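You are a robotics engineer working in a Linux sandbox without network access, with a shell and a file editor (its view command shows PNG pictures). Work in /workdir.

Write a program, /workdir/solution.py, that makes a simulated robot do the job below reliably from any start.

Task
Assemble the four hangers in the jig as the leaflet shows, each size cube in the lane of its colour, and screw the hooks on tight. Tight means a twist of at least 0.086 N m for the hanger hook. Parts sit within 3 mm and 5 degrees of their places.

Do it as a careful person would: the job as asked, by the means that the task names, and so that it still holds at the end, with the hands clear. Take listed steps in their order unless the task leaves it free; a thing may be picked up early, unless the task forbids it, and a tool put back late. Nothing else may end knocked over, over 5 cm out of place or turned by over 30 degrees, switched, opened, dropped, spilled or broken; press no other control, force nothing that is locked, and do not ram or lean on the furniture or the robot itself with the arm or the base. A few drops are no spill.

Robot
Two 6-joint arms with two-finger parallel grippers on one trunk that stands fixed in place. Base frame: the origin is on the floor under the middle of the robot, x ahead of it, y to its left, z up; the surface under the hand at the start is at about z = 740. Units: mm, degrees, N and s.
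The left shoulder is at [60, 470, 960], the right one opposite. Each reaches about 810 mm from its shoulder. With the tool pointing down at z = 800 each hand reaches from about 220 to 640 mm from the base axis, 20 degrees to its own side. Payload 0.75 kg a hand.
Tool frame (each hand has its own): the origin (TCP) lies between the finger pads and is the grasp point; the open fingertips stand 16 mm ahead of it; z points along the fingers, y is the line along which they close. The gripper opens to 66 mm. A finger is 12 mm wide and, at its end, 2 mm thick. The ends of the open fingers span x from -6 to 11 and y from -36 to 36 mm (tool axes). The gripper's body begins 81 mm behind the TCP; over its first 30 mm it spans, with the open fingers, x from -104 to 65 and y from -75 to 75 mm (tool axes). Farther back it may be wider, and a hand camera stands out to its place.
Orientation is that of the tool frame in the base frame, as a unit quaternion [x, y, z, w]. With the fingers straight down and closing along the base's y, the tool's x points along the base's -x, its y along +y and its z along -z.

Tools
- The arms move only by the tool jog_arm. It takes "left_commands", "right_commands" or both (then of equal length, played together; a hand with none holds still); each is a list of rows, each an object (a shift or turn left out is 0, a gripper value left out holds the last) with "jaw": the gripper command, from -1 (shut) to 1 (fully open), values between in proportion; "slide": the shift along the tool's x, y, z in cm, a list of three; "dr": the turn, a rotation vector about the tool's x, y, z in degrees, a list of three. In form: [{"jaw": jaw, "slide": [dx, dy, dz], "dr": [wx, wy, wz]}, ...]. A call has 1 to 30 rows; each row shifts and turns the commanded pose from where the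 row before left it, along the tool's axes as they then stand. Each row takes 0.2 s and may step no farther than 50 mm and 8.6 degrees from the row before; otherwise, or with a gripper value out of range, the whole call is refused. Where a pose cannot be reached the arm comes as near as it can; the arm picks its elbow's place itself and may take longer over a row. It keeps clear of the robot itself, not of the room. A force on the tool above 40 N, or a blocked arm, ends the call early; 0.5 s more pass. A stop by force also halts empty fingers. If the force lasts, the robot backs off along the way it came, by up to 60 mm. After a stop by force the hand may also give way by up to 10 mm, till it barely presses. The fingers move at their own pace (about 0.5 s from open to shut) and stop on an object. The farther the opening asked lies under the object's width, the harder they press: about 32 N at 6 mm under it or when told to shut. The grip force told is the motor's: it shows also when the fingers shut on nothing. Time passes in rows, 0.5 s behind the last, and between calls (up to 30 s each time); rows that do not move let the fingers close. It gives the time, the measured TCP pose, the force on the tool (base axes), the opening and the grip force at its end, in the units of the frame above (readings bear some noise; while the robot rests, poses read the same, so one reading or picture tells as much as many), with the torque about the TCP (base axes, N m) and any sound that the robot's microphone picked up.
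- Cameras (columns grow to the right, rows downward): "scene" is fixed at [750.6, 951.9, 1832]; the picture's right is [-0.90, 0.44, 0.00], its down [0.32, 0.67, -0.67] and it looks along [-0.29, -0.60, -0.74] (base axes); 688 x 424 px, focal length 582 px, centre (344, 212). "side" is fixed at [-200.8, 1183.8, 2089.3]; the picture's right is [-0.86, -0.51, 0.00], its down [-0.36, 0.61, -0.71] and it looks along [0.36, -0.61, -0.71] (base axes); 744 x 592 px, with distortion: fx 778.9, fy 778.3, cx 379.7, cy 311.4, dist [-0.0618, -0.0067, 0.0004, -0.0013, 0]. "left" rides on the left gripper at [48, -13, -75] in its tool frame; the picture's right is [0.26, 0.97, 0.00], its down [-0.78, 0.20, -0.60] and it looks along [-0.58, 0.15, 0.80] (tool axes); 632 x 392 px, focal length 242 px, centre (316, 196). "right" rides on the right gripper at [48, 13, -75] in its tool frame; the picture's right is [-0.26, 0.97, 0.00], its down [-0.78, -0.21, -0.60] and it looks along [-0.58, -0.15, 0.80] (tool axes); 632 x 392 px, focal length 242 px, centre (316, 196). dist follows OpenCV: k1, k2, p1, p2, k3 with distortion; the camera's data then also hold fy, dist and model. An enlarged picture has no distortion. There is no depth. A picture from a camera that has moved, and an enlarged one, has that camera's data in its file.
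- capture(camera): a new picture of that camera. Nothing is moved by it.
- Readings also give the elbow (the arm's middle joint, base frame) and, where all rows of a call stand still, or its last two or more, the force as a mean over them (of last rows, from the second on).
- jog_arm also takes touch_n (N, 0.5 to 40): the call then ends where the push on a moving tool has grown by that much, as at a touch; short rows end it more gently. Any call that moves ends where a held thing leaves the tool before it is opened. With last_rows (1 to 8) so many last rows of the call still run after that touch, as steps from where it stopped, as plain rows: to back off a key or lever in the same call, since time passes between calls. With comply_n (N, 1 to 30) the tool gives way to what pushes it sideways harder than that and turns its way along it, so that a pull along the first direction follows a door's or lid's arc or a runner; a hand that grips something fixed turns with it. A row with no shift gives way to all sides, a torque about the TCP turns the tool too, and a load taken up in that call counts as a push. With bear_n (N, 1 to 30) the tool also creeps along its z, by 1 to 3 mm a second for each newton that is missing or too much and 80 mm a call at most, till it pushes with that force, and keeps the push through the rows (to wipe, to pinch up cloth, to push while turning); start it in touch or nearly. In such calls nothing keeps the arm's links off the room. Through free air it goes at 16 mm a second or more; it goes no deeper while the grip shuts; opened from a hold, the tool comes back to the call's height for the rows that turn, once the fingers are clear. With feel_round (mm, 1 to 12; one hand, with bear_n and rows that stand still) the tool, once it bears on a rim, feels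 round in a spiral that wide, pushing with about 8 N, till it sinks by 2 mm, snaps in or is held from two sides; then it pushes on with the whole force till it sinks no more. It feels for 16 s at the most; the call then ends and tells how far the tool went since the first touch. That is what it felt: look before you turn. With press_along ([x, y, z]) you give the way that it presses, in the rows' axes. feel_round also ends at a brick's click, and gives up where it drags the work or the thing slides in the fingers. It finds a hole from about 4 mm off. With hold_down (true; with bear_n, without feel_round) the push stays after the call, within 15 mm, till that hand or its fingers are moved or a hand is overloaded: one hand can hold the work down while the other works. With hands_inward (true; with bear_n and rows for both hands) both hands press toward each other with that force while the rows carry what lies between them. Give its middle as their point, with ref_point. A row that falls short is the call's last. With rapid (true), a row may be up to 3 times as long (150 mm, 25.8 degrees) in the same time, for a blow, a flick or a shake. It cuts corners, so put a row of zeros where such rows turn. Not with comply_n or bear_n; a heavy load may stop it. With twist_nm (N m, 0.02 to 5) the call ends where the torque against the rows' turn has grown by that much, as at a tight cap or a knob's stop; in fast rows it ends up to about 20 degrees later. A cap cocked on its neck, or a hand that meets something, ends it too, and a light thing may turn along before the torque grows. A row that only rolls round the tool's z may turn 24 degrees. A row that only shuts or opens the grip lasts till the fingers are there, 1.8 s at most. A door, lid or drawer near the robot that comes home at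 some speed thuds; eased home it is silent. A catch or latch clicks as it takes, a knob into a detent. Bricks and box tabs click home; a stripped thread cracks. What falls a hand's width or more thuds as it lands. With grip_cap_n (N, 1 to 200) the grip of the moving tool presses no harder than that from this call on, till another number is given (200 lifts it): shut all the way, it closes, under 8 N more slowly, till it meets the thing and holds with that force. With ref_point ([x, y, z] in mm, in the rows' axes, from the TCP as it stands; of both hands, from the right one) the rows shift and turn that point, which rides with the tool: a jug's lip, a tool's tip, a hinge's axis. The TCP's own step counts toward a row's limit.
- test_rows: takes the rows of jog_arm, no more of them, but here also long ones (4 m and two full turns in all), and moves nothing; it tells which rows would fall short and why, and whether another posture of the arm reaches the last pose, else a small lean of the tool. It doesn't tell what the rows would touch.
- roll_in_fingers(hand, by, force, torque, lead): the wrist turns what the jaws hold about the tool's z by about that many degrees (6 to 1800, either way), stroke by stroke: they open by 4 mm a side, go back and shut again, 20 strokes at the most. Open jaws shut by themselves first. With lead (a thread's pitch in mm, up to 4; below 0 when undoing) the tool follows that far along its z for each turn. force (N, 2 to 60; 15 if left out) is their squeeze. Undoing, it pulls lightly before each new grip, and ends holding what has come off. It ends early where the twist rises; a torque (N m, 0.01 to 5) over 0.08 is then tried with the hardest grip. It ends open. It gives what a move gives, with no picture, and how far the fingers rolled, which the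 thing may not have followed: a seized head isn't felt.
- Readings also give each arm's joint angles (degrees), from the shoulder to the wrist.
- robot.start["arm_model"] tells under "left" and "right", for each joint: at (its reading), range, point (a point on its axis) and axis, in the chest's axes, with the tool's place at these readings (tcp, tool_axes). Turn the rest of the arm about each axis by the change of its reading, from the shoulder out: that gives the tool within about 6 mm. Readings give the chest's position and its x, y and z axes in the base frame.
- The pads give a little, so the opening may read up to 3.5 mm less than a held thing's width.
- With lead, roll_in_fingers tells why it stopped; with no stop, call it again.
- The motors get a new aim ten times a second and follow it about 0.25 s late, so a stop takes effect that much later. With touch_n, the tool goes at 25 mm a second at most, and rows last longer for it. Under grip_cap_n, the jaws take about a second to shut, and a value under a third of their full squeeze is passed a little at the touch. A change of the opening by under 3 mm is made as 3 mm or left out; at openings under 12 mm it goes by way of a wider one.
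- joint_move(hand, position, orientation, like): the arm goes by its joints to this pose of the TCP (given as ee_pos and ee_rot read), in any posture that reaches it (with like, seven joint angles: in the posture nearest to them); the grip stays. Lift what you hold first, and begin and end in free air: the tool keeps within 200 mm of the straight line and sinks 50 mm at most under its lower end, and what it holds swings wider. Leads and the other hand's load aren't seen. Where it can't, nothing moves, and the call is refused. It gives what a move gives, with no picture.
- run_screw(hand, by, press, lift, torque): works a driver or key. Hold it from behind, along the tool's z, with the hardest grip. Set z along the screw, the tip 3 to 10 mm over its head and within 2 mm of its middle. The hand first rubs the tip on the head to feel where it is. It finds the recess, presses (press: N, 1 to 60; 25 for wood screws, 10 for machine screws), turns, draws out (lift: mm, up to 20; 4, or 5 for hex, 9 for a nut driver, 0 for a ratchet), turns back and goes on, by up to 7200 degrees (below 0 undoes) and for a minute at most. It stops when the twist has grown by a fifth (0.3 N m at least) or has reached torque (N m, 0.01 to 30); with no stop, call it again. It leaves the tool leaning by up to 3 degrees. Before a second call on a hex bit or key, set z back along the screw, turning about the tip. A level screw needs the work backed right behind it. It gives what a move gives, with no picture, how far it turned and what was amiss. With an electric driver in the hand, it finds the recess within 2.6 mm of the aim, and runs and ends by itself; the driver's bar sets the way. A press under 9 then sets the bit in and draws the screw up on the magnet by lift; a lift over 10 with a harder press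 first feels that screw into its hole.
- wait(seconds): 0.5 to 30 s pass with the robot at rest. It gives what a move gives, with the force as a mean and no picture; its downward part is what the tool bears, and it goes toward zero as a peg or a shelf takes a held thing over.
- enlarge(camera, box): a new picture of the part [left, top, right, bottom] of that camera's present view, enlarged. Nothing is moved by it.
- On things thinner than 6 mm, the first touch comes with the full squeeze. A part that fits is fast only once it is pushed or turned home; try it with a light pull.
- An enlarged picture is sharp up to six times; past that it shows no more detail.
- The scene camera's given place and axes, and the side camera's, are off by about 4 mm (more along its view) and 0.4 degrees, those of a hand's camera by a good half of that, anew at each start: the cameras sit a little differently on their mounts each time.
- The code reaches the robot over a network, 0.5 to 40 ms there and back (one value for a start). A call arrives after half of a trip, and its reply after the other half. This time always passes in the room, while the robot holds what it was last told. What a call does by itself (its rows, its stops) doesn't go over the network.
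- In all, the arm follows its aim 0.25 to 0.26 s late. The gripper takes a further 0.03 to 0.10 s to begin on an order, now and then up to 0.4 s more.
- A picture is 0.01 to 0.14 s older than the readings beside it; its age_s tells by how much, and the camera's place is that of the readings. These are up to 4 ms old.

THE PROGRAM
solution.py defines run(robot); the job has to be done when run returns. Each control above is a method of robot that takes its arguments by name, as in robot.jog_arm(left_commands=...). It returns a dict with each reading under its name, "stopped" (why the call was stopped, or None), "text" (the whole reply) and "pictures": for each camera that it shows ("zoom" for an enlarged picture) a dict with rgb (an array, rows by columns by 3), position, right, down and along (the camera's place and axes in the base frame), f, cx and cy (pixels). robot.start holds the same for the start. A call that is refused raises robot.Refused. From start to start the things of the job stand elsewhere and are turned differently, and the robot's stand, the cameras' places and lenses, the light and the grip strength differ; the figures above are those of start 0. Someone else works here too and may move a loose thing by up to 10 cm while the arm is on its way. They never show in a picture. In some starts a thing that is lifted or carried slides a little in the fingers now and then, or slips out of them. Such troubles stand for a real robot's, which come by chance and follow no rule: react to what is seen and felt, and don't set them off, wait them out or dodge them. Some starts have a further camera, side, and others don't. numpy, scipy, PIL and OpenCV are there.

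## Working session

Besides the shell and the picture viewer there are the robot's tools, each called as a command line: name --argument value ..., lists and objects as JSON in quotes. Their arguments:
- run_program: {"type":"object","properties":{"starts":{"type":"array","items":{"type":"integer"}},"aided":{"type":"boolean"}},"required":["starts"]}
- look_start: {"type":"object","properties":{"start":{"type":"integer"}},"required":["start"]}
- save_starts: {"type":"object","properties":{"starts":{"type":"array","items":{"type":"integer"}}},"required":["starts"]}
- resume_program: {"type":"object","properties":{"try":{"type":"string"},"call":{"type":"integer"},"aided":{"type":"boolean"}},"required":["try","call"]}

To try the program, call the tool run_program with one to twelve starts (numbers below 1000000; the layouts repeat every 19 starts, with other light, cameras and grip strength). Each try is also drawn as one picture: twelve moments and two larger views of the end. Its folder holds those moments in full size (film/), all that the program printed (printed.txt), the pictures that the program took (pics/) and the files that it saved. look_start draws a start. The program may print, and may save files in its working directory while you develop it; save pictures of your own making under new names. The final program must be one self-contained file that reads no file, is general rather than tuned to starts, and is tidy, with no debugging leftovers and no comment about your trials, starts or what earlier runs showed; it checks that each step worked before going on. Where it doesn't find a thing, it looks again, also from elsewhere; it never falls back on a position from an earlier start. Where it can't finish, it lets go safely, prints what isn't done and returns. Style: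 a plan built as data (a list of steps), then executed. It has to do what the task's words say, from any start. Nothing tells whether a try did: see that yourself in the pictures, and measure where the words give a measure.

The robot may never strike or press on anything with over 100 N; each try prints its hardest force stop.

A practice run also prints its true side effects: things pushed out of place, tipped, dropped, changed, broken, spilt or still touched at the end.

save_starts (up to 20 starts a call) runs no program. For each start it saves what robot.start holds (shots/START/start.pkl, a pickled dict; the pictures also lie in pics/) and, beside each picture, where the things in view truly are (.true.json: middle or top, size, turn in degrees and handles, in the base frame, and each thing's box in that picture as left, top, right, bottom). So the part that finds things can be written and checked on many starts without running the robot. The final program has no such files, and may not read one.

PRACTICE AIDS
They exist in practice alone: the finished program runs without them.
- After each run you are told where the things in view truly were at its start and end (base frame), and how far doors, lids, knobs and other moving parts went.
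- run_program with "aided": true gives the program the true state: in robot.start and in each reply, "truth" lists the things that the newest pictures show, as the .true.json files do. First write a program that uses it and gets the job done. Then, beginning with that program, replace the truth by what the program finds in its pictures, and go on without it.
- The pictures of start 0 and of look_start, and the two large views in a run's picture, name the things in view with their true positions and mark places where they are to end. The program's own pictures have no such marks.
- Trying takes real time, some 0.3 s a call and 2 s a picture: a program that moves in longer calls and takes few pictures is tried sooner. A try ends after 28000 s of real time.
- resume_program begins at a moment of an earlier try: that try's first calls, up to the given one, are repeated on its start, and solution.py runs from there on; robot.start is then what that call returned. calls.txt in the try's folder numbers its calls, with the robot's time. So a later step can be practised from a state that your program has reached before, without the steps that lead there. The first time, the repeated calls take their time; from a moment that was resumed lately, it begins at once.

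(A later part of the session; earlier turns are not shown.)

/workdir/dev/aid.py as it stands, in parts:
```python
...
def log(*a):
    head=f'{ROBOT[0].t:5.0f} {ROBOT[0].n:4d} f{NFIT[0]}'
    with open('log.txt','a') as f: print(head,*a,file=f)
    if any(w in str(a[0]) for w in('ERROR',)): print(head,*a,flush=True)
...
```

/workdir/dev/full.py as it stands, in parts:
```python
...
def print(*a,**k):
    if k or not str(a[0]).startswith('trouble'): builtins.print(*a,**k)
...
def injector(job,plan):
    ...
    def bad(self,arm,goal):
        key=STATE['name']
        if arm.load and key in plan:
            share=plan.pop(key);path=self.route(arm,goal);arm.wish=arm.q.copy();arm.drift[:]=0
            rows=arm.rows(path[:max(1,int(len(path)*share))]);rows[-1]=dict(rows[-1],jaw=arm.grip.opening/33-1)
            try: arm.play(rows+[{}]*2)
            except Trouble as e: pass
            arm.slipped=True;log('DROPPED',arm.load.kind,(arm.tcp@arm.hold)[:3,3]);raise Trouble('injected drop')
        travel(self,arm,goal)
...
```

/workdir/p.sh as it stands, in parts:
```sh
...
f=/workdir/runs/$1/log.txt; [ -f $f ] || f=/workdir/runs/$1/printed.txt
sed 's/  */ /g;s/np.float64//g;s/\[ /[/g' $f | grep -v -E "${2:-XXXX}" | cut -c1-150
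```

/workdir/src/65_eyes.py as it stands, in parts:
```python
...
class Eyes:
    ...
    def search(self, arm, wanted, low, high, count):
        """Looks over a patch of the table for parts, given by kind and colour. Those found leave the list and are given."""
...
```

run_program --starts '[95,97,98,100,101,102,104,108,111,113]' --aided true

```text
start 95: the program ran to its end; ended at 1817 s after 1277 calls; force stops 0; side effects: none; picture: runs/042_start95/film.png
truly, at the start (base frame, mm): hanger jig middle [454.0, -40.0, 771.0], turned -88.0 degrees; hanger bar middle [435.0, 283.0, 799.0], turned -90.0 degrees; hanger yoke middle [435.0, -323.0, 781.0], turned -90.0 degrees; red size cube middle [382.0, 469.0, 748.0], turned 131.0 degrees; hanger bar middle [490.0, 283.0, 799.0], turned -90.0 degrees; hanger yoke middle [490.0, -323.0, 781.0], turned -90.0 degrees; yellow size cube middle [395.0, 380.0, 760.0], turned -56.0 degrees; hanger bar middle [545.0, 283.0, 799.0], turned -90.0 degrees; hanger yoke middle [545.0, -323.0, 781.0], turned -90.0 degrees; green size cube middle [389.0, 310.0, 760.0], turned -170.0 degrees; hanger bar middle [600.0, 283.0, 799.0], turned -90.0 degrees; hanger yoke middle [600.0, -323.0, 781.0], turned -90.0 degrees; blue size cube middle [359.0, 398.0, 760.0], turned 12.0 degrees; hanger hook middle [355.0, -225.0, 789.0], turned 0.0 degrees; hanger hook middle [355.0, -293.0, 789.0], turned 0.0 degrees; hanger hook middle [355.0, -361.0, 789.0], turned 0.0 degrees
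truly, at the end (base frame, mm): hanger jig middle [454.0, -39.0, 771.0], turned -88.0 degrees; hanger bar middle [419.0, -40.0, 813.0], turned -88.0 degrees; hanger yoke middle [419.0, -40.0, 807.0], turned -88.0 degrees; red size cube middle [382.0, 469.0, 748.0], turned 131.0 degrees; hanger bar middle [489.0, -38.0, 813.0], turned -88.0 degrees; hanger yoke middle [490.0, -323.0, 781.0], turned -90.0 degrees; yellow size cube middle [419.0, -40.0, 844.0], turned 9.0 degrees; hanger bar middle [559.0, -35.0, 813.0], turned -88.0 degrees; hanger yoke middle [559.0, -35.0, 807.0], turned -88.0 degrees; green size cube middle [490.0, -38.0, 844.0], turned -87.0 degrees; hanger bar middle [638.0, 66.0, 764.0], turned -84.0 degrees; hanger yoke middle [489.0, -38.0, 807.0], turned -88.0 degrees; blue size cube middle [559.0, -35.0, 844.0], turned 93.0 degrees; hanger hook middle [559.0, -35.0, 889.0], turned -27.0 degrees; hanger hook middle [419.0, -40.0, 889.0], turned 1.0 degrees; hanger hook middle [355.0, -361.0, 789.0], turned 0.0 degrees
FAILED bar_red
END t 1817.3 failed {'red'} MB 321

start 97: the program ran to its end; ended at 1878 s after 1254 calls; force stops 0; side effects: none; picture: runs/042_start97/film.png
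truly, at the start (base frame, mm): hanger jig middle [479.0, -53.0, 771.0], turned 180.0 degrees; hanger bar middle [435.0, 283.0, 799.0], turned -90.0 degrees; hanger yoke middle [435.0, -323.0, 781.0], turned -90.0 degrees; red size cube middle [343.0, 449.0, 748.0], turned -108.0 degrees; hanger bar middle [490.0, 283.0, 799.0], turned -90.0 degrees; hanger yoke middle [490.0, -323.0, 781.0], turned -90.0 degrees; yellow size cube middle [421.0, 435.0, 748.0], turned 122.0 degrees; hanger bar middle [545.0, 283.0, 799.0], turned -90.0 degrees; hanger yoke middle [545.0, -323.0, 781.0], turned -90.0 degrees; green size cube middle [310.0, 394.0, 760.0], turned -144.0 degrees; hanger bar middle [600.0, 283.0, 799.0], turned -90.0 degrees; hanger yoke middle [600.0, -323.0, 781.0], turned -90.0 degrees; blue size cube middle [375.0, 300.0, 760.0], turned -79.0 degrees; hanger hook middle [355.0, -225.0, 789.0], turned 0.0 degrees; hanger hook middle [355.0, -293.0, 789.0], turned 0.0 degrees; hanger hook middle [355.0, -361.0, 789.0], turned 0.0 degrees
truly, at the end (base frame, mm): hanger jig middle [486.0, -44.0, 771.0], turned 177.0 degrees; hanger bar middle [480.0, -149.0, 813.0], turned 177.0 degrees; hanger yoke middle [485.0, -79.0, 807.0], turned 177.0 degrees; red size cube middle [493.0, 60.0, 844.0], turned -93.0 degrees; hanger bar middle [485.0, -79.0, 813.0], turned 177.0 degrees; hanger yoke middle [492.0, 61.0, 807.0], turned 177.0 degrees; yellow size cube middle [487.0, -8.0, 844.0], turned 96.0 degrees; hanger bar middle [492.0, 61.0, 813.0], turned 177.0 degrees; hanger yoke middle [487.0, -8.0, 807.0], turned -3.0 degrees; green size cube middle [485.0, -80.0, 844.0], turned -96.0 degrees; hanger bar middle [487.0, -9.0, 813.0], turned 177.0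 degrees; hanger yoke middle [605.0, -268.0, 759.0], turned -130.0 degrees; blue size cube middle [375.0, 300.0, 760.0], turned -79.0 degrees; hanger hook middle [492.0, 61.0, 889.0], turned -19.0 degrees; hanger hook middle [424.0, -263.0, 757.0], turned 21.0 degrees; hanger hook middle [487.0, -9.0, 889.0], turned -152.0 degrees
FAILED yoke_blue
END t 1877.9 failed {'blue'} MB 540

start 98: the program ran to its end; ended at 3292 s after 1977 calls; force stops 1, the hardest at 40 N; side effects: none; picture: runs/042_start98/film.png
truly, at the start (base frame, mm): hanger jig middle [465.0, -20.0, 771.0], turned -90.0 degrees; hanger bar middle [435.0, 283.0, 799.0], turned -90.0 degrees; hanger yoke middle [435.0, -323.0, 781.0], turned -90.0 degrees; red size cube middle [299.0, 451.0, 748.0], turned -131.0 degrees; hanger bar middle [490.0, 283.0, 799.0], turned -90.0 degrees; hanger yoke middle [490.0, -323.0, 781.0], turned -90.0 degrees; yellow size cube middle [356.0, 475.0, 748.0], turned -117.0 degrees; hanger bar middle [545.0, 283.0, 799.0], turned -90.0 degrees; hanger yoke middle [545.0, -323.0, 781.0], turned -90.0 degrees; green size cube middle [287.0, 287.0, 748.0], turned 88.0 degrees; hanger bar middle [600.0, 283.0, 799.0], turned -90.0 degrees; hanger yoke middle [600.0, -323.0, 781.0], turned -90.0 degrees; blue size cube middle [281.0, 396.0, 748.0], turned 84.0 degrees; hanger hook middle [355.0, -225.0, 789.0], turned 0.0 degrees; hanger hook middle [355.0, -293.0, 789.0], turned 0.0 degrees; hanger hook middle [355.0, -361.0, 789.0], turned 0.0 degrees
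truly, at the end (base frame, mm): hanger jig middle [433.0, -11.0, 771.0], turned -93.0 degrees; hanger bar middle [468.0, -13.0, 813.0], turned -93.0 degrees; hanger yoke middle [399.0, -9.0, 807.0], turned -93.0 degrees; red size cube middle [329.0, -5.0, 844.0], turned -86.0 degrees; hanger bar middle [398.0, -9.0, 813.0], turned -93.0 degrees; hanger yoke middle [328.0, -6.0, 807.0], turned -93.0 degrees; yellow size cube middle [398.0, -9.0, 844.0], turned 174.0 degrees; hanger bar middle [329.0, -6.0, 813.0], turned -93.0 degrees; hanger yoke middle [538.0, -17.0, 807.0], turned -93.0 degrees; green size cube middle [287.0, 287.0, 748.0], turned 88.0 degrees; hanger bar middle [538.0, -17.0, 813.0], turned -93.0 degrees; hanger yoke middle [469.0, -13.0, 807.0], turned -93.0 degrees; blue size cube middle [282.0, 344.0, 748.0], turned 86.0 degrees; hanger hook middle [398.0, -9.0, 889.0], turned -140.0 degrees; hanger hook middle [355.0, -293.0, 789.0], turned 0.0 degrees; hanger hook middle [329.0, -6.0, 894.0], turned -76.0 degrees
", line 2511, in _logged
    try: _play(s,rows,**o)
         ~~~~~^^^^^^^^^^^^
  File "solution.py", line 463, in play
    reply = self.robot.jog_arm(**{self.side + '_commands': rows[first:first + 30]}, **options)
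  File "solution.py", line 2469, in g
    s.n+=1;r=f(**kw);s.t=r.get('t',s.t);s.last=r;return r
             ~^^^^^^
           ~~~~~~~~~~~~^^
Refused: row 6 steps farther than a row can; nothing moved

FAILED cube_green
 1118  812 f390 ERROR Traceback (most recent call last):
  File "solution.py", line 2429, in attempt
    act()
    ~~~^^
  File "solution.py", line 2366, in fit
    self.carry(leg, part, hanger)
    ~~~~~~~~~~^^^^^^^^^^^^^^^^^^^
  File "solution.py", line 2338, in carry
    self.hands.take(leg, part)
    ~~~~~~~~~~~~~~~^^^^^^^^^^^
  File "solution.py", line 1982, in take
    T = self.approach(leg, part)
  File "solution.py", line 1961, in approach
    self.come_to(arm, part.pose @ grip.pose, grip.opening, HANDLING[part.kind].hover)
    ~~~~~~~~~~~~^^^^^^^^^^^^^^^^^^^^^^^^^^^^^^^^^^^^^^^^^^^^^^^^^^^^^^^^^^^^^^^^^^^^^
  File "solution.py", line 1943, in come_to
    self.cell.travel(arm, arm.posture(backed(T, hover)))
    ~~~~~~~~~~~~~~~~^^^^^^^^^^^^^^^^^^^^^^^^^^^^^^^^^^^^
  File "solution.py", line 2554, in bad
    travel(self,arm,goal)
    ~~~~~~^^^^^^^^^^^^^^^
  File "solution.py", line 1244, in travel
    arm.travel(self.route(arm, goal))
    ~~~~~~~~~~^^^^^^^^^^^^^^^^^^^^^^^
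  File "solution.py", line 478, in travel
    self.follow(path, rest=2)
    ~~~~~~~~~~~^^^^^^^^^^^^^^
  File "solution.py", line 473, in follow
    self.play(self.rows(path) + [{}] * rest)
    ~~~~~~~~~^^^^^^^^^^^^^^^^^^^^^^^^^^^^^^^
  File "solution.py", line 2511, in _logged
    try: _play(s,rows,**o)
         ~~~~~^^^^^^^^^^^^
  File "solution.py", line 463, in play
    reply = self.robot.jog_arm(**{self.side + '_commands': rows[first:first + 30]}, **options)
  File "solution.py", line 2469, in g
    s.n+=1;r=f(**kw);s.t=r.get('t',s.t);s.last=r;return r
             ~^^^^^^
           ~~~~~~~~~~~~^^
Refused: row 6 steps farther than a row can; nothing moved

FAILED hook_red
END t 3292.2 failed {'blue', 'red', 'green'} MB 572

start 100: the program ran to its end; ended at 2213 s after 1466 calls; force stops 0; side effects: none; picture: runs/042_start100/film.png
truly, at the start (base frame, mm): hanger jig middle [379.0, -47.0, 771.0], turned 5.0 degrees; hanger bar middle [385.0, 233.0, 799.0], turned -90.0 degrees; hanger yoke middle [385.0, -373.0, 781.0], turned -90.0 degrees; red size cube middle [619.0, 189.0, 748.0], turned -161.0 degrees; hanger bar middle [440.0, 233.0, 799.0], turned -90.0 degrees; hanger yoke middle [440.0, -373.0, 781.0], turned -90.0 degrees; yellow size cube middle [256.0, 364.0, 760.0], turned -108.0 degrees; hanger bar middle [495.0, 233.0, 799.0], turned -90.0 degrees; hanger yoke middle [495.0, -373.0, 781.0], turned -90.0 degrees; green size cube middle [349.0, 184.0, 760.0], turned -86.0 degrees; hanger bar middle [550.0, 233.0, 799.0], turned -90.0 degrees; hanger yoke middle [550.0, -373.0, 781.0], turned -90.0 degrees; blue size cube middle [602.0, 283.0, 748.0], turned 113.0 degrees; hanger hook middle [305.0, -275.0,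 789.0], turned 0.0 degrees; hanger hook middle [305.0, -343.0, 789.0], turned 0.0 degrees; hanger hook middle [305.0, -411.0, 789.0], turned 0.0 degrees
truly, at the end (base frame, mm): hanger jig middle [379.0, -47.0, 771.0], turned 5.0 degrees; hanger bar middle [370.0, 58.0, 813.0], turned -175.0 degrees; hanger yoke middle [382.0, -82.0, 807.0], turned -175.0 degrees; red size cube middle [688.0, 159.0, 748.0], turned -161.0 degrees; hanger bar middle [387.0, -152.0, 813.0], turned -175.0 degrees; hanger yoke middle [376.0, -12.0, 807.0], turned -176.0 degrees; yellow size cube middle [381.0, -82.0, 844.0], turned 5.0 degrees; hanger bar middle [376.0, -12.0, 813.0], turned -176.0 degrees; hanger yoke middle [370.0, 58.0, 807.0], turned -176.0 degrees; green size cube middle [376.0, -12.0, 844.0], turned -83.0 degrees; hanger bar middle [381.0, -82.0, 813.0], turned -175.0 degrees; hanger yoke middle [387.0, -152.0, 807.0], turned -175.0 degrees; blue size cube middle [371.0, 58.0, 844.0], turned 95.0 degrees; hanger hook middle [376.0, -12.0, 889.0], turned 5.0 degrees; hanger hook middle [370.0, 58.0, 889.0], turned -147.0 degrees; hanger hook middle [381.0, -82.0, 889.0], turned -156.0 degrees
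FAILED cube_red
END t 2212.8 failed {'red'} MB 320

start 101: the program ran to its end; ended at 1016 s after 788 calls; force stops 0; side effects: none; picture: runs/042_start101/film.png
truly, at the start (base frame, mm): hanger jig middle [515.0, 30.0, 771.0], turned -90.0 degrees; hanger bar middle [485.0, 333.0, 799.0], turned -90.0 degrees; hanger yoke middle [485.0, -273.0, 781.0], turned -90.0 degrees; red size cube middle [699.0, 358.0, 748.0], turned -51.0 degrees; hanger bar middle [540.0, 333.0, 799.0], turned -90.0 degrees; hanger yoke middle [540.0, -273.0, 781.0], turned -90.0 degrees; yellow size cube middle [361.0, 262.0, 760.0], turned 76.0 degrees; hanger bar middle [595.0, 333.0, 799.0], turned -90.0 degrees; hanger yoke middle [595.0, -273.0, 781.0], turned -90.0 degrees; green size cube middle [444.0, 405.0, 760.0], turned -109.0 degrees; hanger bar middle [650.0, 333.0, 799.0], turned -90.0 degrees; hanger yoke middle [650.0, -273.0, 781.0], turned -90.0 degrees; blue size cube middle [330.0, 400.0, 748.0], turned 116.0 degrees; hanger hook middle [405.0, -175.0, 789.0], turned 0.0 degrees; hanger hook middle [405.0, -243.0, 789.0], turned 0.0 degrees; hanger hook middle [405.0, -311.0, 789.0], turned 0.0 degrees
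truly, at the end (base frame, mm): hanger jig middle [491.0, 28.0, 771.0], turned -100.0 degrees; hanger bar middle [387.0, 46.0, 813.0], turned -100.0 degrees; hanger yoke middle [594.0, 9.0, 807.0], turned -100.0 degrees; red size cube middle [699.0, 358.0, 748.0], turned -51.0 degrees; hanger bar middle [456.0, 34.0, 813.0], turned -100.0 degrees; hanger yoke middle [526.0, 22.0, 807.0], turned -100.0 degrees; yellow size cube middle [361.0, 262.0, 760.0], turned 76.0 degrees; hanger bar middle [594.0, 9.0, 813.0], turned -100.0 degrees; hanger yoke middle [457.0, 34.0, 807.0], turned -100.0 degrees; green size cube middle [444.0, 405.0, 760.0], turned -109.0 degrees; hanger bar middle [525.0, 21.0, 813.0], turned -100.0 degrees; hanger yoke middle [387.0, 45.0, 807.0], turned -100.0 degrees; blue size cube middle [362.0, 410.0, 760.0], turned -149.0 degrees; hanger hook middle [405.0, -175.0, 789.0], turned 0.0 degrees; hanger hook middle [405.0, -243.0, 789.0], turned 0.0 degrees; hanger hook middle [405.0, -311.0, 789.0], turned 0.0 degrees
travel(path)
    ~~~~~~~~~~^^^^^^
  File "solution.py", line 478, in travel
    self.follow(path, rest=2)
    ~~~~~~~~~~~^^^^^^^^^^^^^^
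  File "solution.py", line 473, in follow
    self.play(self.rows(path) + [{}] * rest)
    ~~~~~~~~~^^^^^^^^^^^^^^^^^^^^^^^^^^^^^^^
  File "solution.py", line 2511, in _logged
    try: _play(s,rows,**o)
         ~~~~~^^^^^^^^^^^^
  File "solution.py", line 463, in play
    reply = self.robot.jog_arm(**{self.side + '_commands': rows[first:first + 30]}, **options)
  File "solution.py", line 2469, in g
    s.n+=1;r=f(**kw);s.t=r.get('t',s.t);s.last=r;return r
             ~^^^^^^
           ~~~~~~~~~~~~^^
Refused: row 1 steps farther than a row can; nothing moved

 1014  785 f402 ERROR Traceback (most recent call last):
  File "solution.py", line 2428, in attempt
    job.recover()
    ~~~~~~~~~~~^^
  File "solution.py", line 2386, in recover
    self.eyes.measure_jig()
    ~~~~~~~~~~~~~~~~~~~~~^^
  File "solution.py", line 1917, in measure_jig
    for view in self.scout(arm, middle - 125, middle + 125, 5):
                ~~~~~~~~~~^^^^^^^^^^^^^^^^^^^^^^^^^^^^^^^^^^^^
  File "solution.py", line 1647, in scout
    for _ in self.tour(arm, options, cell.ground(area(low, high, 30)) + 12 * UP, count):
             ~~~~~~~~~^^^^^^^^^^^^^^^^^^^^^^^^^^^^^^^^^^^^^^^^^^^^^^^^^^^^^^^^^^^^^^^^^
  File "solution.py", line 1637, in tour
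    arm.travel(path)
    ~~~~~~~~~~^^^^^^
  File "solution.py", line 478, in travel
    self.follow(path, rest=2)
    ~~~~~~~~~~~^^^^^^^^^^^^^^
  File "solution.py", line 473, in follow
    self.play(self.rows(path) + [{}] * rest)
    ~~~~~~~~~^^^^^^^^^^^^^^^^^^^^^^^^^^^^^^^
  File "solution.py", line 2511, in _logged
    try: _play(s,rows,**o)
         ~~~~~^^^^^^^^^^^^
  File "solution.py", line 463, in play
    reply = self.robot.jog_arm(**{self.side + '_commands': rows[first:first + 30]}, **options)
  File "solution.py", line 2469, in g
    s.n+=1;r=f(**kw);s.t=r.get('t',s.t);s.last=r;return r
             ~^^^^^^
           ~~~~~~~~~~~~^^
Refused: row 1 steps farther than a row can; nothing moved

FAILED cube_red
END t 1015.7 failed {'yellow', 'green', 'blue', 'red'} MB 319

start 102: the program ran to its end; ended at 999 s after 814 calls; force stops 26, the hardest at 52 N; side effects: hg cube3 is still touched; picture: runs/042_start102/film.png
truly, at the start (base frame, mm): hanger jig middle [415.0, -70.0, 771.0], turned -90.0 degrees; hanger bar middle [385.0, 233.0, 799.0], turned -90.0 degrees; hanger yoke middle [385.0, -373.0, 781.0], turned -90.0 degrees; red size cube middle [276.0, 255.0, 760.0], turned -94.0 degrees; hanger bar middle [440.0, 233.0, 799.0], turned -90.0 degrees; hanger yoke middle [440.0, -373.0, 781.0], turned -90.0 degrees; yellow size cube middle [370.0, 386.0, 748.0], turned 120.0 degrees; hanger bar middle [495.0, 233.0, 799.0], turned -90.0 degrees; hanger yoke middle [495.0, -373.0, 781.0], turned -90.0 degrees; green size cube middle [353.0, 234.0, 760.0], turned 39.0 degrees; hanger bar middle [550.0, 233.0, 799.0], turned -90.0 degrees; hanger yoke middle [550.0, -373.0, 781.0], turned -90.0 degrees; blue size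 cube middle [237.0, 162.0, 748.0], turned 9.0 degrees; hanger hook middle [305.0, -275.0, 789.0], turned 0.0 degrees; hanger hook middle [305.0, -343.0, 789.0], turned 0.0 degrees; hanger hook middle [305.0, -411.0, 789.0], turned 0.0 degrees
truly, at the end (base frame, mm): hanger jig middle [437.0, -38.0, 771.0], turned -92.0 degrees; hanger bar middle [471.0, -39.0, 813.0], turned -92.0 degrees; hanger yoke middle [416.0, -41.0, 786.0], turned -94.0 degrees; red size cube middle [277.0, 256.0, 760.0], turned -94.0 degrees; hanger bar middle [332.0, -34.0, 813.0], turned -92.0 degrees; hanger yoke middle [406.0, -36.0, 826.0], turned -83.0 degrees; yellow size cube middle [370.0, 386.0, 748.0], turned 120.0 degrees; hanger bar middle [541.0, -42.0, 813.0], turned -92.0 degrees; hanger yoke middle [471.0, -40.0, 807.0], turned -92.0 degrees; green size cube middle [354.0, 235.0, 760.0], turned 39.0 degrees; hanger bar middle [404.0, -36.0, 813.0], turned -92.0 degrees; hanger yoke middle [541.0, -43.0, 807.0], turned -92.0 degrees; blue size cube middle [237.0, 162.0, 748.0], turned 10.0 degrees; hanger hook middle [306.0, -274.0, 789.0], turned 0.0 degrees; hanger hook middle [306.0, -342.0, 789.0], turned 0.0 degrees; hanger hook middle [306.0, -410.0, 789.0], turned 0.0 degrees
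FAILED yoke_yellow
FAILED yoke_red
FAILED cube_blue
FAILED cube_green
END t 900.8 failed {'red', 'green', 'yellow', 'blue'} MB 322

start 104: the program ran to its end; ended at 1711 s after 1176 calls; force stops 0; side effects: none; picture: runs/042_start104/film.png
truly, at the start (base frame, mm): hanger jig middle [416.0, -103.0, 771.0], turned 97.0 degrees; hanger bar middle [385.0, 183.0, 799.0], turned -90.0 degrees; hanger yoke middle [385.0, -423.0, 781.0], turned -90.0 degrees; red size cube middle [283.0, 182.0, 760.0], turned 127.0 degrees; hanger bar middle [440.0, 183.0, 799.0], turned -90.0 degrees; hanger yoke middle [440.0, -423.0, 781.0], turned -90.0 degrees; yellow size cube middle [265.0, 245.0, 760.0], turned 110.0 degrees; hanger bar middle [495.0, 183.0, 799.0], turned -90.0 degrees; hanger yoke middle [495.0, -423.0, 781.0], turned -90.0 degrees; green size cube middle [310.0, 246.0, 760.0], turned 64.0 degrees; hanger bar middle [550.0, 183.0, 799.0], turned -90.0 degrees; hanger yoke middle [550.0, -423.0, 781.0], turned -90.0 degrees; blue size cube middle [342.0, 310.0, 760.0], turned 0.0 degrees; hanger hook middle [305.0, -325.0, 789.0], turned 0.0 degrees; hanger hook middle [305.0, -393.0, 789.0], turned 0.0 degrees; hanger hook middle [305.0, -461.0, 789.0], turned 0.0 degrees
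truly, at the end (base frame, mm): hanger jig middle [416.0, -102.0, 771.0], turned 97.0 degrees; hanger bar middle [312.0, -114.0, 813.0], turned -83.0 degrees; hanger yoke middle [381.0, -106.0, 807.0], turned -84.0 degrees; red size cube middle [520.0, -90.0, 844.0], turned -175.0 degrees; hanger bar middle [381.0, -106.0, 813.0], turned -84.0 degrees; hanger yoke middle [451.0, -98.0, 807.0], turned -84.0 degrees; yellow size cube middle [450.0, -98.0, 844.0], turned -82.0 degrees; hanger bar middle [451.0, -98.0, 813.0], turned -83.0 degrees; hanger yoke middle [389.0, -79.0, 791.0], turned -98.0 degrees; green size cube middle [381.0, -105.0, 844.0], turned 96.0 degrees; hanger bar middle [520.0, -90.0, 813.0], turned -84.0 degrees; hanger yoke middle [520.0, -90.0, 807.0], turned -84.0 degrees; blue size cube middle [342.0, 310.0, 760.0], turned 0.0 degrees; hanger hook middle [451.0, -98.0, 889.0], turned -123.0 degrees; hanger hook middle [520.0, -90.0, 889.0], turned -132.0 degrees; hanger hook middle [381.0, -106.0, 889.0], turned -135.0 degrees
FAILED yoke_blue
END t 1710.7 failed {'blue'} MB 341

start 108: the program ran to its end; ended at 2023 s after 1404 calls; force stops 0; side effects: none; picture: runs/042_start108/film.png
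truly, at the start (base frame, mm): hanger jig middle [515.0, -70.0, 771.0], turned -90.0 degrees; hanger bar middle [485.0, 233.0, 799.0], turned -90.0 degrees; hanger yoke middle [485.0, -373.0, 781.0], turned -90.0 degrees; red size cube middle [391.0, 325.0, 760.0], turned -179.0 degrees; hanger bar middle [540.0, 233.0, 799.0], turned -90.0 degrees; hanger yoke middle [540.0, -373.0, 781.0], turned -90.0 degrees; yellow size cube middle [374.0, 188.0, 760.0], turned 113.0 degrees; hanger bar middle [595.0, 233.0, 799.0], turned -90.0 degrees; hanger yoke middle [595.0, -373.0, 781.0], turned -90.0 degrees; green size cube middle [361.0, 338.0, 760.0], turned 83.0 degrees; hanger bar middle [650.0, 233.0, 799.0], turned -90.0 degrees; hanger yoke middle [650.0, -373.0, 781.0], turned -90.0 degrees; blue size cube middle [409.0, 427.0, 748.0], turned -164.0 degrees; hanger hook middle [405.0, -275.0, 789.0], turned 0.0 degrees; hanger hook middle [405.0, -343.0, 789.0], turned 0.0 degrees; hanger hook middle [405.0, -411.0, 789.0], turned 0.0 degrees
truly, at the end (base frame, mm): hanger jig middle [502.0, -75.0, 771.0], turned -94.0 degrees; hanger bar middle [397.0, -67.0, 813.0], turned -94.0 degrees; hanger yoke middle [537.0, -77.0, 807.0], turned -94.0 degrees; red size cube middle [397.0, -67.0, 844.0], turned 176.0 degrees; hanger bar middle [467.0, -72.0, 813.0], turned -94.0 degrees; hanger yoke middle [467.0, -72.0, 807.0], turned -94.0 degrees; yellow size cube middle [467.0, -72.0, 844.0], turned 0.0 degrees; hanger bar middle [537.0, -77.0, 813.0], turned -94.0 degrees; hanger yoke middle [606.0, -82.0, 807.0], turned -94.0 degrees; green size cube middle [537.0, -77.0, 844.0], turned 89.0 degrees; hanger bar middle [607.0, -82.0, 813.0], turned -94.0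 degrees; hanger yoke middle [397.0, -67.0, 807.0], turned -94.0 degrees; blue size cube middle [607.0, -82.0, 844.0], turned 168.0 degrees; hanger hook middle [607.0, -82.0, 889.0], turned -26.0 degrees; hanger hook middle [467.0, -72.0, 889.0], turned -157.0 degrees; hanger hook middle [536.0, -77.0, 889.0], turned -151.0 degrees
END t 2023.1 failed set() MB 320

start 111: the program ran to its end; ended at 2529 s after 1676 calls; force stops 0; side effects: none; picture: runs/042_start111/film.png
truly, at the start (base frame, mm): hanger jig middle [465.0, -120.0, 771.0], turned -90.0 degrees; hanger bar middle [435.0, 183.0, 799.0], turned -90.0 degrees; hanger yoke middle [435.0, -423.0, 781.0], turned -90.0 degrees; red size cube middle [340.0, 196.0, 760.0], turned 165.0 degrees; hanger bar middle [490.0, 183.0, 799.0], turned -90.0 degrees; hanger yoke middle [490.0, -423.0, 781.0], turned -90.0 degrees; yellow size cube middle [354.0, 357.0, 748.0], turned -156.0 degrees; hanger bar middle [545.0, 183.0, 799.0], turned -90.0 degrees; hanger yoke middle [545.0, -423.0, 781.0], turned -90.0 degrees; green size cube middle [296.0, 336.0, 748.0], turned -2.0 degrees; hanger bar middle [600.0, 183.0, 799.0], turned -90.0 degrees; hanger yoke middle [600.0, -423.0, 781.0], turned -90.0 degrees; blue size cube middle [440.0, 351.0, 748.0], turned 39.0 degrees; hanger hook middle [355.0, -325.0, 789.0], turned 0.0 degrees; hanger hook middle [355.0, -393.0, 789.0], turned 0.0 degrees; hanger hook middle [355.0, -461.0, 789.0], turned 0.0 degrees
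truly, at the end (base frame, mm): hanger jig middle [466.0, -118.0, 771.0], turned -90.0 degrees; hanger bar middle [501.0, -118.0, 813.0], turned -90.0 degrees; hanger yoke middle [571.0, -118.0, 807.0], turned -90.0 degrees; red size cube middle [362.0, -116.0, 844.0], turned -89.0 degrees; hanger bar middle [361.0, -117.0, 813.0], turned -91.0 degrees; hanger yoke middle [431.0, -117.0, 807.0], turned -90.0 degrees; yellow size cube middle [432.0, -117.0, 844.0], turned -91.0 degrees; hanger bar middle [431.0, -117.0, 813.0], turned -90.0 degrees; hanger yoke middle [361.0, -117.0, 807.0], turned -90.0 degrees; green size cube middle [502.0, -118.0, 844.0], turned -2.0 degrees; hanger bar middle [571.0, -118.0, 813.0], turned -90.0 degrees; hanger yoke middle [501.0, -118.0, 807.0], turned 90.0 degrees; blue size cube middle [572.0, -118.0, 844.0], turned 178.0 degrees; hanger hook middle [432.0, -117.0, 889.0], turned -40.0 degrees; hanger hook middle [362.0, -117.0, 889.0], turned 55.0 degrees; hanger hook middle [501.0, -118.0, 889.0], turned -165.0 degrees
END t 2528.6 failed set() MB 374

start 113: the program ran to its end; ended at 954 s after 842 calls; force stops 0; side effects: hg yoke1 is still touched; picture: runs/042_start113/film.png
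truly, at the start (base frame, mm): hanger jig middle [516.0, 33.0, 771.0], turned -91.0 degrees; hanger bar middle [435.0, 333.0, 799.0], turned -90.0 degrees; hanger yoke middle [435.0, -273.0, 781.0], turned -90.0 degrees; red size cube middle [650.0, 391.0, 748.0], turned -63.0 degrees; hanger bar middle [490.0, 333.0, 799.0], turned -90.0 degrees; hanger yoke middle [490.0, -273.0, 781.0], turned -90.0 degrees; yellow size cube middle [373.0, 515.0, 748.0], turned -175.0 degrees; hanger bar middle [545.0, 333.0, 799.0], turned -90.0 degrees; hanger yoke middle [545.0, -273.0, 781.0], turned -90.0 degrees; green size cube middle [394.0, 453.0, 760.0], turned -111.0 degrees; hanger bar middle [600.0, 333.0, 799.0], turned -90.0 degrees; hanger yoke middle [600.0, -273.0, 781.0], turned -90.0 degrees; blue size cube middle [641.0, 323.0, 748.0], turned 52.0 degrees; hanger hook middle [355.0, -175.0, 789.0], turned 0.0 degrees; hanger hook middle [355.0, -243.0, 789.0], turned 0.0 degrees; hanger hook middle [355.0, -311.0, 789.0], turned 0.0 degrees
truly, at the end (base frame, mm): hanger jig middle [495.0, 35.0, 771.0], turned -101.0 degrees; hanger bar middle [426.0, 120.0, 832.0], turned -96.0 degrees; hanger yoke middle [570.0, 39.0, 788.0], turned -96.0 degrees; red size cube middle [650.0, 391.0, 748.0], turned -63.0 degrees; hanger bar middle [461.0, 41.0, 813.0], turned -101.0 degrees; hanger yoke middle [609.0, 15.0, 885.0], turned -101.0 degrees; yellow size cube middle [373.0, 515.0, 748.0], turned -175.0 degrees; hanger bar middle [530.0, 28.0, 813.0], turned -101.0 degrees; hanger yoke middle [546.0, -272.0, 781.0], turned -90.0 degrees; green size cube middle [395.0, 454.0, 760.0], turned -111.0 degrees; hanger bar middle [598.0, 16.0, 813.0], turned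 -101.0 degrees; hanger yoke middle [601.0, -272.0, 781.0], turned -90.0 degrees; blue size cube middle [641.0, 323.0, 748.0], turned 52.0 degrees; hanger hook middle [356.0, -174.0, 789.0], turned 0.0 degrees; hanger hook middle [356.0, -242.0, 789.0], turned 0.0 degrees; hanger hook middle [356.0, -310.0, 789.0], turned 0.0 degrees
FAILED bar_red
FAILED yoke_blue
FAILED yoke_green
FAILED yoke_yellow
END t 953.1 failed {'red', 'green', 'yellow', 'blue'} MB 319
```

```bash
cd /workdir && cat > ev.sh <<'EOF'
#!/bin/bash
# ev.sh RUN : events round troubles
python3 - "$@" <<'P'
import sys,re
L=[re.sub(r' +',' ',l.rstrip()).replace('[ ','[').replace('np.float64','') for l in open(f'/workdir/runs/{sys.argv[1]}/log.txt')]
L=[l for l in L if re.search(r'TROUBLE|DROPPED|examine|FAILED|NOT |from \[|^\[[a-z_]+[a-su-z] call|faces|STUCK',l) and 'injected' not in l]
out=[];buf=[]
for l in L:
    if l.startswith('['):
        if any(re.search('TROUBLE|DROPPED|NOT ',x) for x in buf): out+=buf+[l]
        buf=[]
    else: buf.append(l)
out+=buf;last=None
for l in out:
    l=re.sub(r'(\d{2,})\.\d*',r'\1',l);l=re.sub(r'^ ?\d+ ','',l);k=re.sub(r'^\d+ f\d+ ','',l)
    if k!=last: print(l[:150])
    last=k
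P
EOF
chmod +x ev.sh; for s in 95 97 98; do echo "== $s"; ./ev.sh 042_start$s | head -${N:-46}; done
```

```text
== 95
63 f71 bar blue: left from [599 286 752] to [558 -32 766 ] place tilt 45 45 cost 2.39
78 f77 DROPPED bar [581 31 831]
105 f99 examine bar [591 64 765] [0.99 0.12 0. ] 0.8 559
105 f99 TROUBLE the bar slipped out of the fingers
112 f103 bar blue: left from [544 286 752] to [558 -32 766 ] place tilt 45 45 cost 2.39
[bar_blue call 159 t 252 cpu 28]
159 f124 bar green: left from [489 285 752] to [488 -35 766 ] place tilt 30 30 cost 2.14
172 f130 TROUBLE the bar has slid in the fingers
188 f139 bar green: left from [489 283 752 ] to [488 -35 766 ] place tilt 30 30 cost 2.14
[bar_green call 239 t 345 cpu 36]
284 f181 TROUBLE no grip takes the bar to its place
322 f205 FAILED bar_red
322 f205 yoke blue: right from [547 -320 752] to [558 -32 778 ] place tilt 40 40 cost 2.05
[yoke_blue call 387 t 547 cpu 96]
387 f239 yoke green: right from [602 -319 752] to [488 -35 778 ] place tilt 20 20 cost 1.58
426 f255 yoke green: right from [489 -40 784] to [488 -35 778 ] place tilt 19 20 cost 1.58
439 f261 TROUBLE the yoke has slid in the fingers
458 f270 yoke green: right from [487 -48 788] to [488 -35 778 ] place tilt 19 20 cost 1.58
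516 f308 STUCK
[yoke_green call 586 t 734 cpu 121]
586 f350 yoke yellow: right from [436 -319 752] to [419 -39 778 ] place tilt 0 0 cost 1.5
600 f356 DROPPED yoke [458 -215 886]
625 f373 examine yoke [457 -247 774] [-0. -0.17 0.99] 0.82 617
625 f373 TROUBLE the yoke slipped out of the fingers
631 f377 yoke yellow: right from [457 -247 772] to [418 -38 778 ] place tilt 10 0 cost 1.51
[yoke_yellow call 668 t 843 cpu 137]
668 f393 cube blue: left from [358 398 760] to [373 -14 774 ] ground tilt 15 15 cost 3.37
679 f399 DROPPED cube [429 107 877]
704 f416 examine cube [437 137 760] [0. -0. -1.] 0.64 276
704 f416 faces [(0.86), (1.39), (1.19)] [-0. 0. 1.]
704 f416 TROUBLE the cube slipped out of the fingers
711 f420 cube blue: left from [437 137 760] to [374 -54 774 ] ground tilt 15 15 cost 4.06 ROUGH [0.87 -0.94 -4.83] 18
741 f440 examine cube [438 136 760] [-0.06 -0. 1. ] 0.68 274
741 f440 faces [(0.95), (1.36), (1.26)] [-0.06 -0. 1. ]
741 f440 TROUBLE the jaws shut to 22 mm, not on the cube
748 f444 cube blue: left from [438 136 760] to [374 -54 774 ] ground tilt 30 30 cost 5.19 ROUGH [-0.8 -0.61 -1.73] 18
780 f462 examine cube [437 136 760] [-0.01 -0.01 1. ] 0.68 247
780 f462 faces [(1.2), (0.95), (1.33)] [-0.01 -0.01 1. ]
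780 f462 TROUBLE the jaws shut to 22 mm, not on the cube
787 f466 cube blue: left from [437 136 760] to [374 -54 774 ] ground tilt 15 16 cost 3.86 ROUGH [-1.02 -0.88 -4.81] 18
812 f484 examine cube [363 135 759] [-0.04 0.01 1. ] 0.73 323
812 f484 faces [(0.95), (1.27), (1.31)] [-0.04 0.01 1. ]
812 f484 TROUBLE the cube was not where it had been
819 f488 cube blue: left from [363 135 760] to [374 -54 774 ] ground tilt 19 20 cost 3.44
840 f499 cube blue: right from [373 -55 774] to [558 -31 844 ] place tilt 40 40 cost 1.86
[cube_blue call 869 t 1230 cpu 215]
== 97
173 f120 bar yellow: left from [605 280 752] to [483 -21 766 ] place tilt 30 30 cost 1.7
187 f126 DROPPED bar [605 273 898]
212 f146 examine bar [601 272 757] [-0.01 0.04 1. ] 0.83 569
212 f146 TROUBLE the bar slipped out of the fingers
219 f150 bar yellow: left from [601 272 756] to [482 -21 766 ] place tilt 30 30 cost 1.7
[bar_yellow call 269 t 386 cpu 38]
393 f224 yoke green: right from [600 -327 752] to [483 -90 778 ] place tilt 0 0 cost 1.51
406 f230 DROPPED yoke [590 -268 877]
431 f246 examine yoke [628 -290 758] [-0.76 0.64 0.04] 0.73 447
431 f246 TROUBLE the yoke slipped out of the fingers
437 f250 yoke green: right from [435 -322 752] to [482 -91 778 ] place tilt 0 0 cost 1.51
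[yoke_green call 475 t 636 cpu 59]
475 f266 TROUBLE no grip takes the yoke to its place
512 f290 FAILED yoke_blue
512 f290 cube green: left from [315 393 760] to [282 -17 748 ] ground tilt 5 5 cost 3.01
537 f301 cube green: right from [282 -19 748] to [482 -91 844 ] place tilt 2 5 cost 1.5
566 f317 cube green: right from [482 -91 843 ] to [482 -91 844 ] place tilt 45 45 cost 2.17
570 f318 TROUBLE the cube lies another way round
[cube_green call 576 t 788 cpu 94]
626 f349 cube red: left from [348 447 748] to [482 48 844 ] place tilt 15 15 cost 1.55
636 f355 DROPPED cube [504 240 864]
661 f369 examine cube [497 275 760] [0.01 -0.04 1. ] 0.65 323
661 f369 faces [(1.21), (0.98), (1.31)] [0.01 -0.04 1. ]
661 f369 TROUBLE the cube slipped out of the fingers
668 f373 cube red: left from [497 275 760] to [482 48 844 ] place tilt 13 15 cost 1.54
[cube_red call 701 t 972 cpu 113]
945 f433 hook green: right from [352 -295 752] to [481 -91 852 ] place tilt 10 10 cost 1.53
959 f441 DROPPED hook [426 -210 903]
984 f450 examine hook [412 -231 758] [0.33 -0.94 -0.04] 0.54 779
991 f453 examine hook [411 -231 759] [0.33 -0.94 -0.04] 0.51 777
998 f456 examine hook [411 -231 760] [0.37 -0.92 -0.14] 0.51 680
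1061 f479 examine hook [412 -231 758] [0.33 -0.94 -0.04] 0.51 778
1068 f482 examine hook [411 -231 760] [0.34 -0.94 -0.06] 0.51 776
1089 f487 examine hook [411 -231 759 ] [0.37 -0.92 -0.14] 0.54 636
1096 f490 examine hook [412 -231 760] [0.33 -0.94 -0.1 ] 0.5 768
1127 f500 NOT FOUND hook
1127 f500 TROUBLE the hook slipped out of the fingers
1134 f504 hook green: right from [356 -431 752] to [487 -82 852 ] place tilt 15 15 cost 1.56
[hook_green call 1178 t 1751 cpu 207]
== 98
159 f105 bar yellow: left from [551 276 752] to [430 -23 766 ] place tilt 23 23 cost 1.62
173 f111 DROPPED bar [551 279 888]
198 f131 examine bar [552 276 753] [-0.37 0.01 0.93] 0.81 533
198 f131 TROUBLE the bar slipped out of the fingers
205 f135 bar yellow: left from [495 277 752] to [430 -24 766 ] place tilt 23 23 cost 1.64
[bar_yellow call 255 t 370 cpu 40]
305 f177 yoke blue: right from [544 -326 752] to [570 -25 778 ] place tilt 45 45 cost 2.14
319 f183 DROPPED yoke [568 -271 897]
344 f201 examine yoke [563 -284 756] [-0. -0.02 1. ] 0.79 576
344 f201 TROUBLE the yoke slipped out of the fingers
350 f205 yoke blue: right from [563 -284 755] to [460 0. 910] air tilt 11 36 cost 6.02
365 f215 yoke blue: left from [459 -1.43 908] to [570 -26 778 ] place tilt 62 55 cost 4.72
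437 f248 STUCK
[yoke_blue call 545 t 709 cpu 74]
660 f344 cube blue: left from [287 393 748] to [472 217 760 ] ground tilt 5 5 cost 6.27
677 f345 TROUBLE row 1 steps farther than a row can; nothing moved
785 f390 TROUBLE row 7 steps farther than a row can; nothing moved
794 f390 FAILED cube_blue
794 f390 cube green: left from [292 284 748] to [472 217 760 ] ground tilt 5 5 cost 3.41
797 f390 TROUBLE row 6 steps farther than a row can; nothing moved
799 f390 TROUBLE row 1 steps farther than a row can; nothing moved
801 f390 TROUBLE row 6 steps farther than a row can; nothing moved
810 f390 FAILED cube_green
810 f390 cube yellow: left from [365 471 748] to [431 -24 844 ] place tilt 20 20 cost 1.59
812 f390 TROUBLE row 6 steps farther than a row can; nothing moved
814 f390 TROUBLE the left arm was stopped: stopped in row 12 (left hand): the force on the tool passed its limit at 40 N (the readings are from after 
821 f394 cube yellow: left from [365 471 748] to [432 -25 844 ] place tilt 20 20 cost 1.6
835 f400 DROPPED cube [488 101 873 ]
860 f412 examine cube [501 146 769] [-0.06 0.01 1. ] 0.72 197
860 f412 faces [(1.15), (0.97), (1.04)] [-0.06 0.01 1. ]
860 f412 TROUBLE the cube slipped out of the fingers
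867 f416 cube yellow: left from [501 146 769] to [282 59 748 ] ground tilt 0 4 cost 4.13 ROUGH [-0.01 0.13 -2. ] 18
891 f427 cube yellow: right from [283 57 748] to [432 -25 844 ] place tilt 10 10 cost 1.53
[cube_yellow call 921 t 1299 cpu 179]
1065 f481 hook red: right from [350 -295 752 ] to [362 -24 852 ] place tilt 0 0 cost 1.5
1093 f496 examine hook [492 -153 789] [1. 0.02 -0.03] 0.39 300
1100 f499 examine hook [477 -158 788] [0.95 0.18 -0.24] 0.38 176
1107 f502 examine hook [473 -162 793] [0.83 0.36 -0.42] 0.3 233
1129 f510 examine hook [305 -147 748] [0.1 0.89 -0.45] 0.33 172
1136 f513 examine hook [474 -200 758] [0.97 -0.03 -0.23] 0.0 0
1143 f516 examine hook [550 -201 761 ] [-0.9 -0.35 -0.25] 0.36 30
1162 f524 examine hook [446 147 751] [0.98 -0.07 0.21] 0.34 192
1169 f527 examine hook [430 150 753 ] [0.95 -0.05 0.3 ] 0.27 216
1176 f530 examine hook [518 145 756 ] [-0.99 -0.03 0.13] 0.27 257
1197 f538 examine hook [648 -100 893] [-0.09 0.98 0.15] 0.25 690
1205 f541 examine hook [655 -100 880 ] [-0.21 0.96 0.18] 0.24 675
```

```bash
cd /workdir; ls; wc -l src/*.py dev/*.py; ls runs | tail -30; df -h /workdir | tail -1
```

```text
__pycache__
dev
dump.py
ev.sh
mk.sh
mont.py
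old
p.sh
pics
runs
shots
solution.py
src
start0
   150 src/10_geom.py
   189 src/15_shapes.py
   217 src/20_arm.py
   233 src/30_sight.py
   176 src/35_find.py
   114 src/36_strays.py
    54 src/40_calib.py
   167 src/50_cell.py
   250 src/60_plan.py
   375 src/65_eyes.py
   340 src/70_hands.py
   193 src/80_job.py
    38 dev/aid.py
    83 dev/aided.py
    71 dev/arm1.py
    41 dev/base0.py
    19 dev/cam0.py
    24 dev/debug.py
    32 dev/drops.py
    60 dev/full.py
    28 dev/kin0.py
   117 dev/lib.py
    66 dev/model.py
    33 dev/obs.py
    19 dev/plot.py
    79 dev/pnp0.py
     5 dev/probe1.py
    11 dev/probe10.py
    74 dev/probe2.py
    39 dev/probe3.py
    22 dev/probe4.py
    17 dev/probe5.py
    31 dev/probe6.py
     9 dev/probe7.py
     4 dev/probe8.py
    15 dev/probe9.py
    17 dev/stats.py
  3412 total
032_start2
032_start3
032_start5
032_start6
032_start9
033_start6
034_start6
034_start9
035_start6
036_start1
036_start11
036_start12
036_start14
036_start15
036_start4
037_start11
038_start14
039_start11
040_start11
041_start11
042_start100
042_start101
042_start102
042_start104
042_start108
042_start111
042_start113
042_start95
042_start97
042_start98
/dev/vda        252G   12G   70G  15% /
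```

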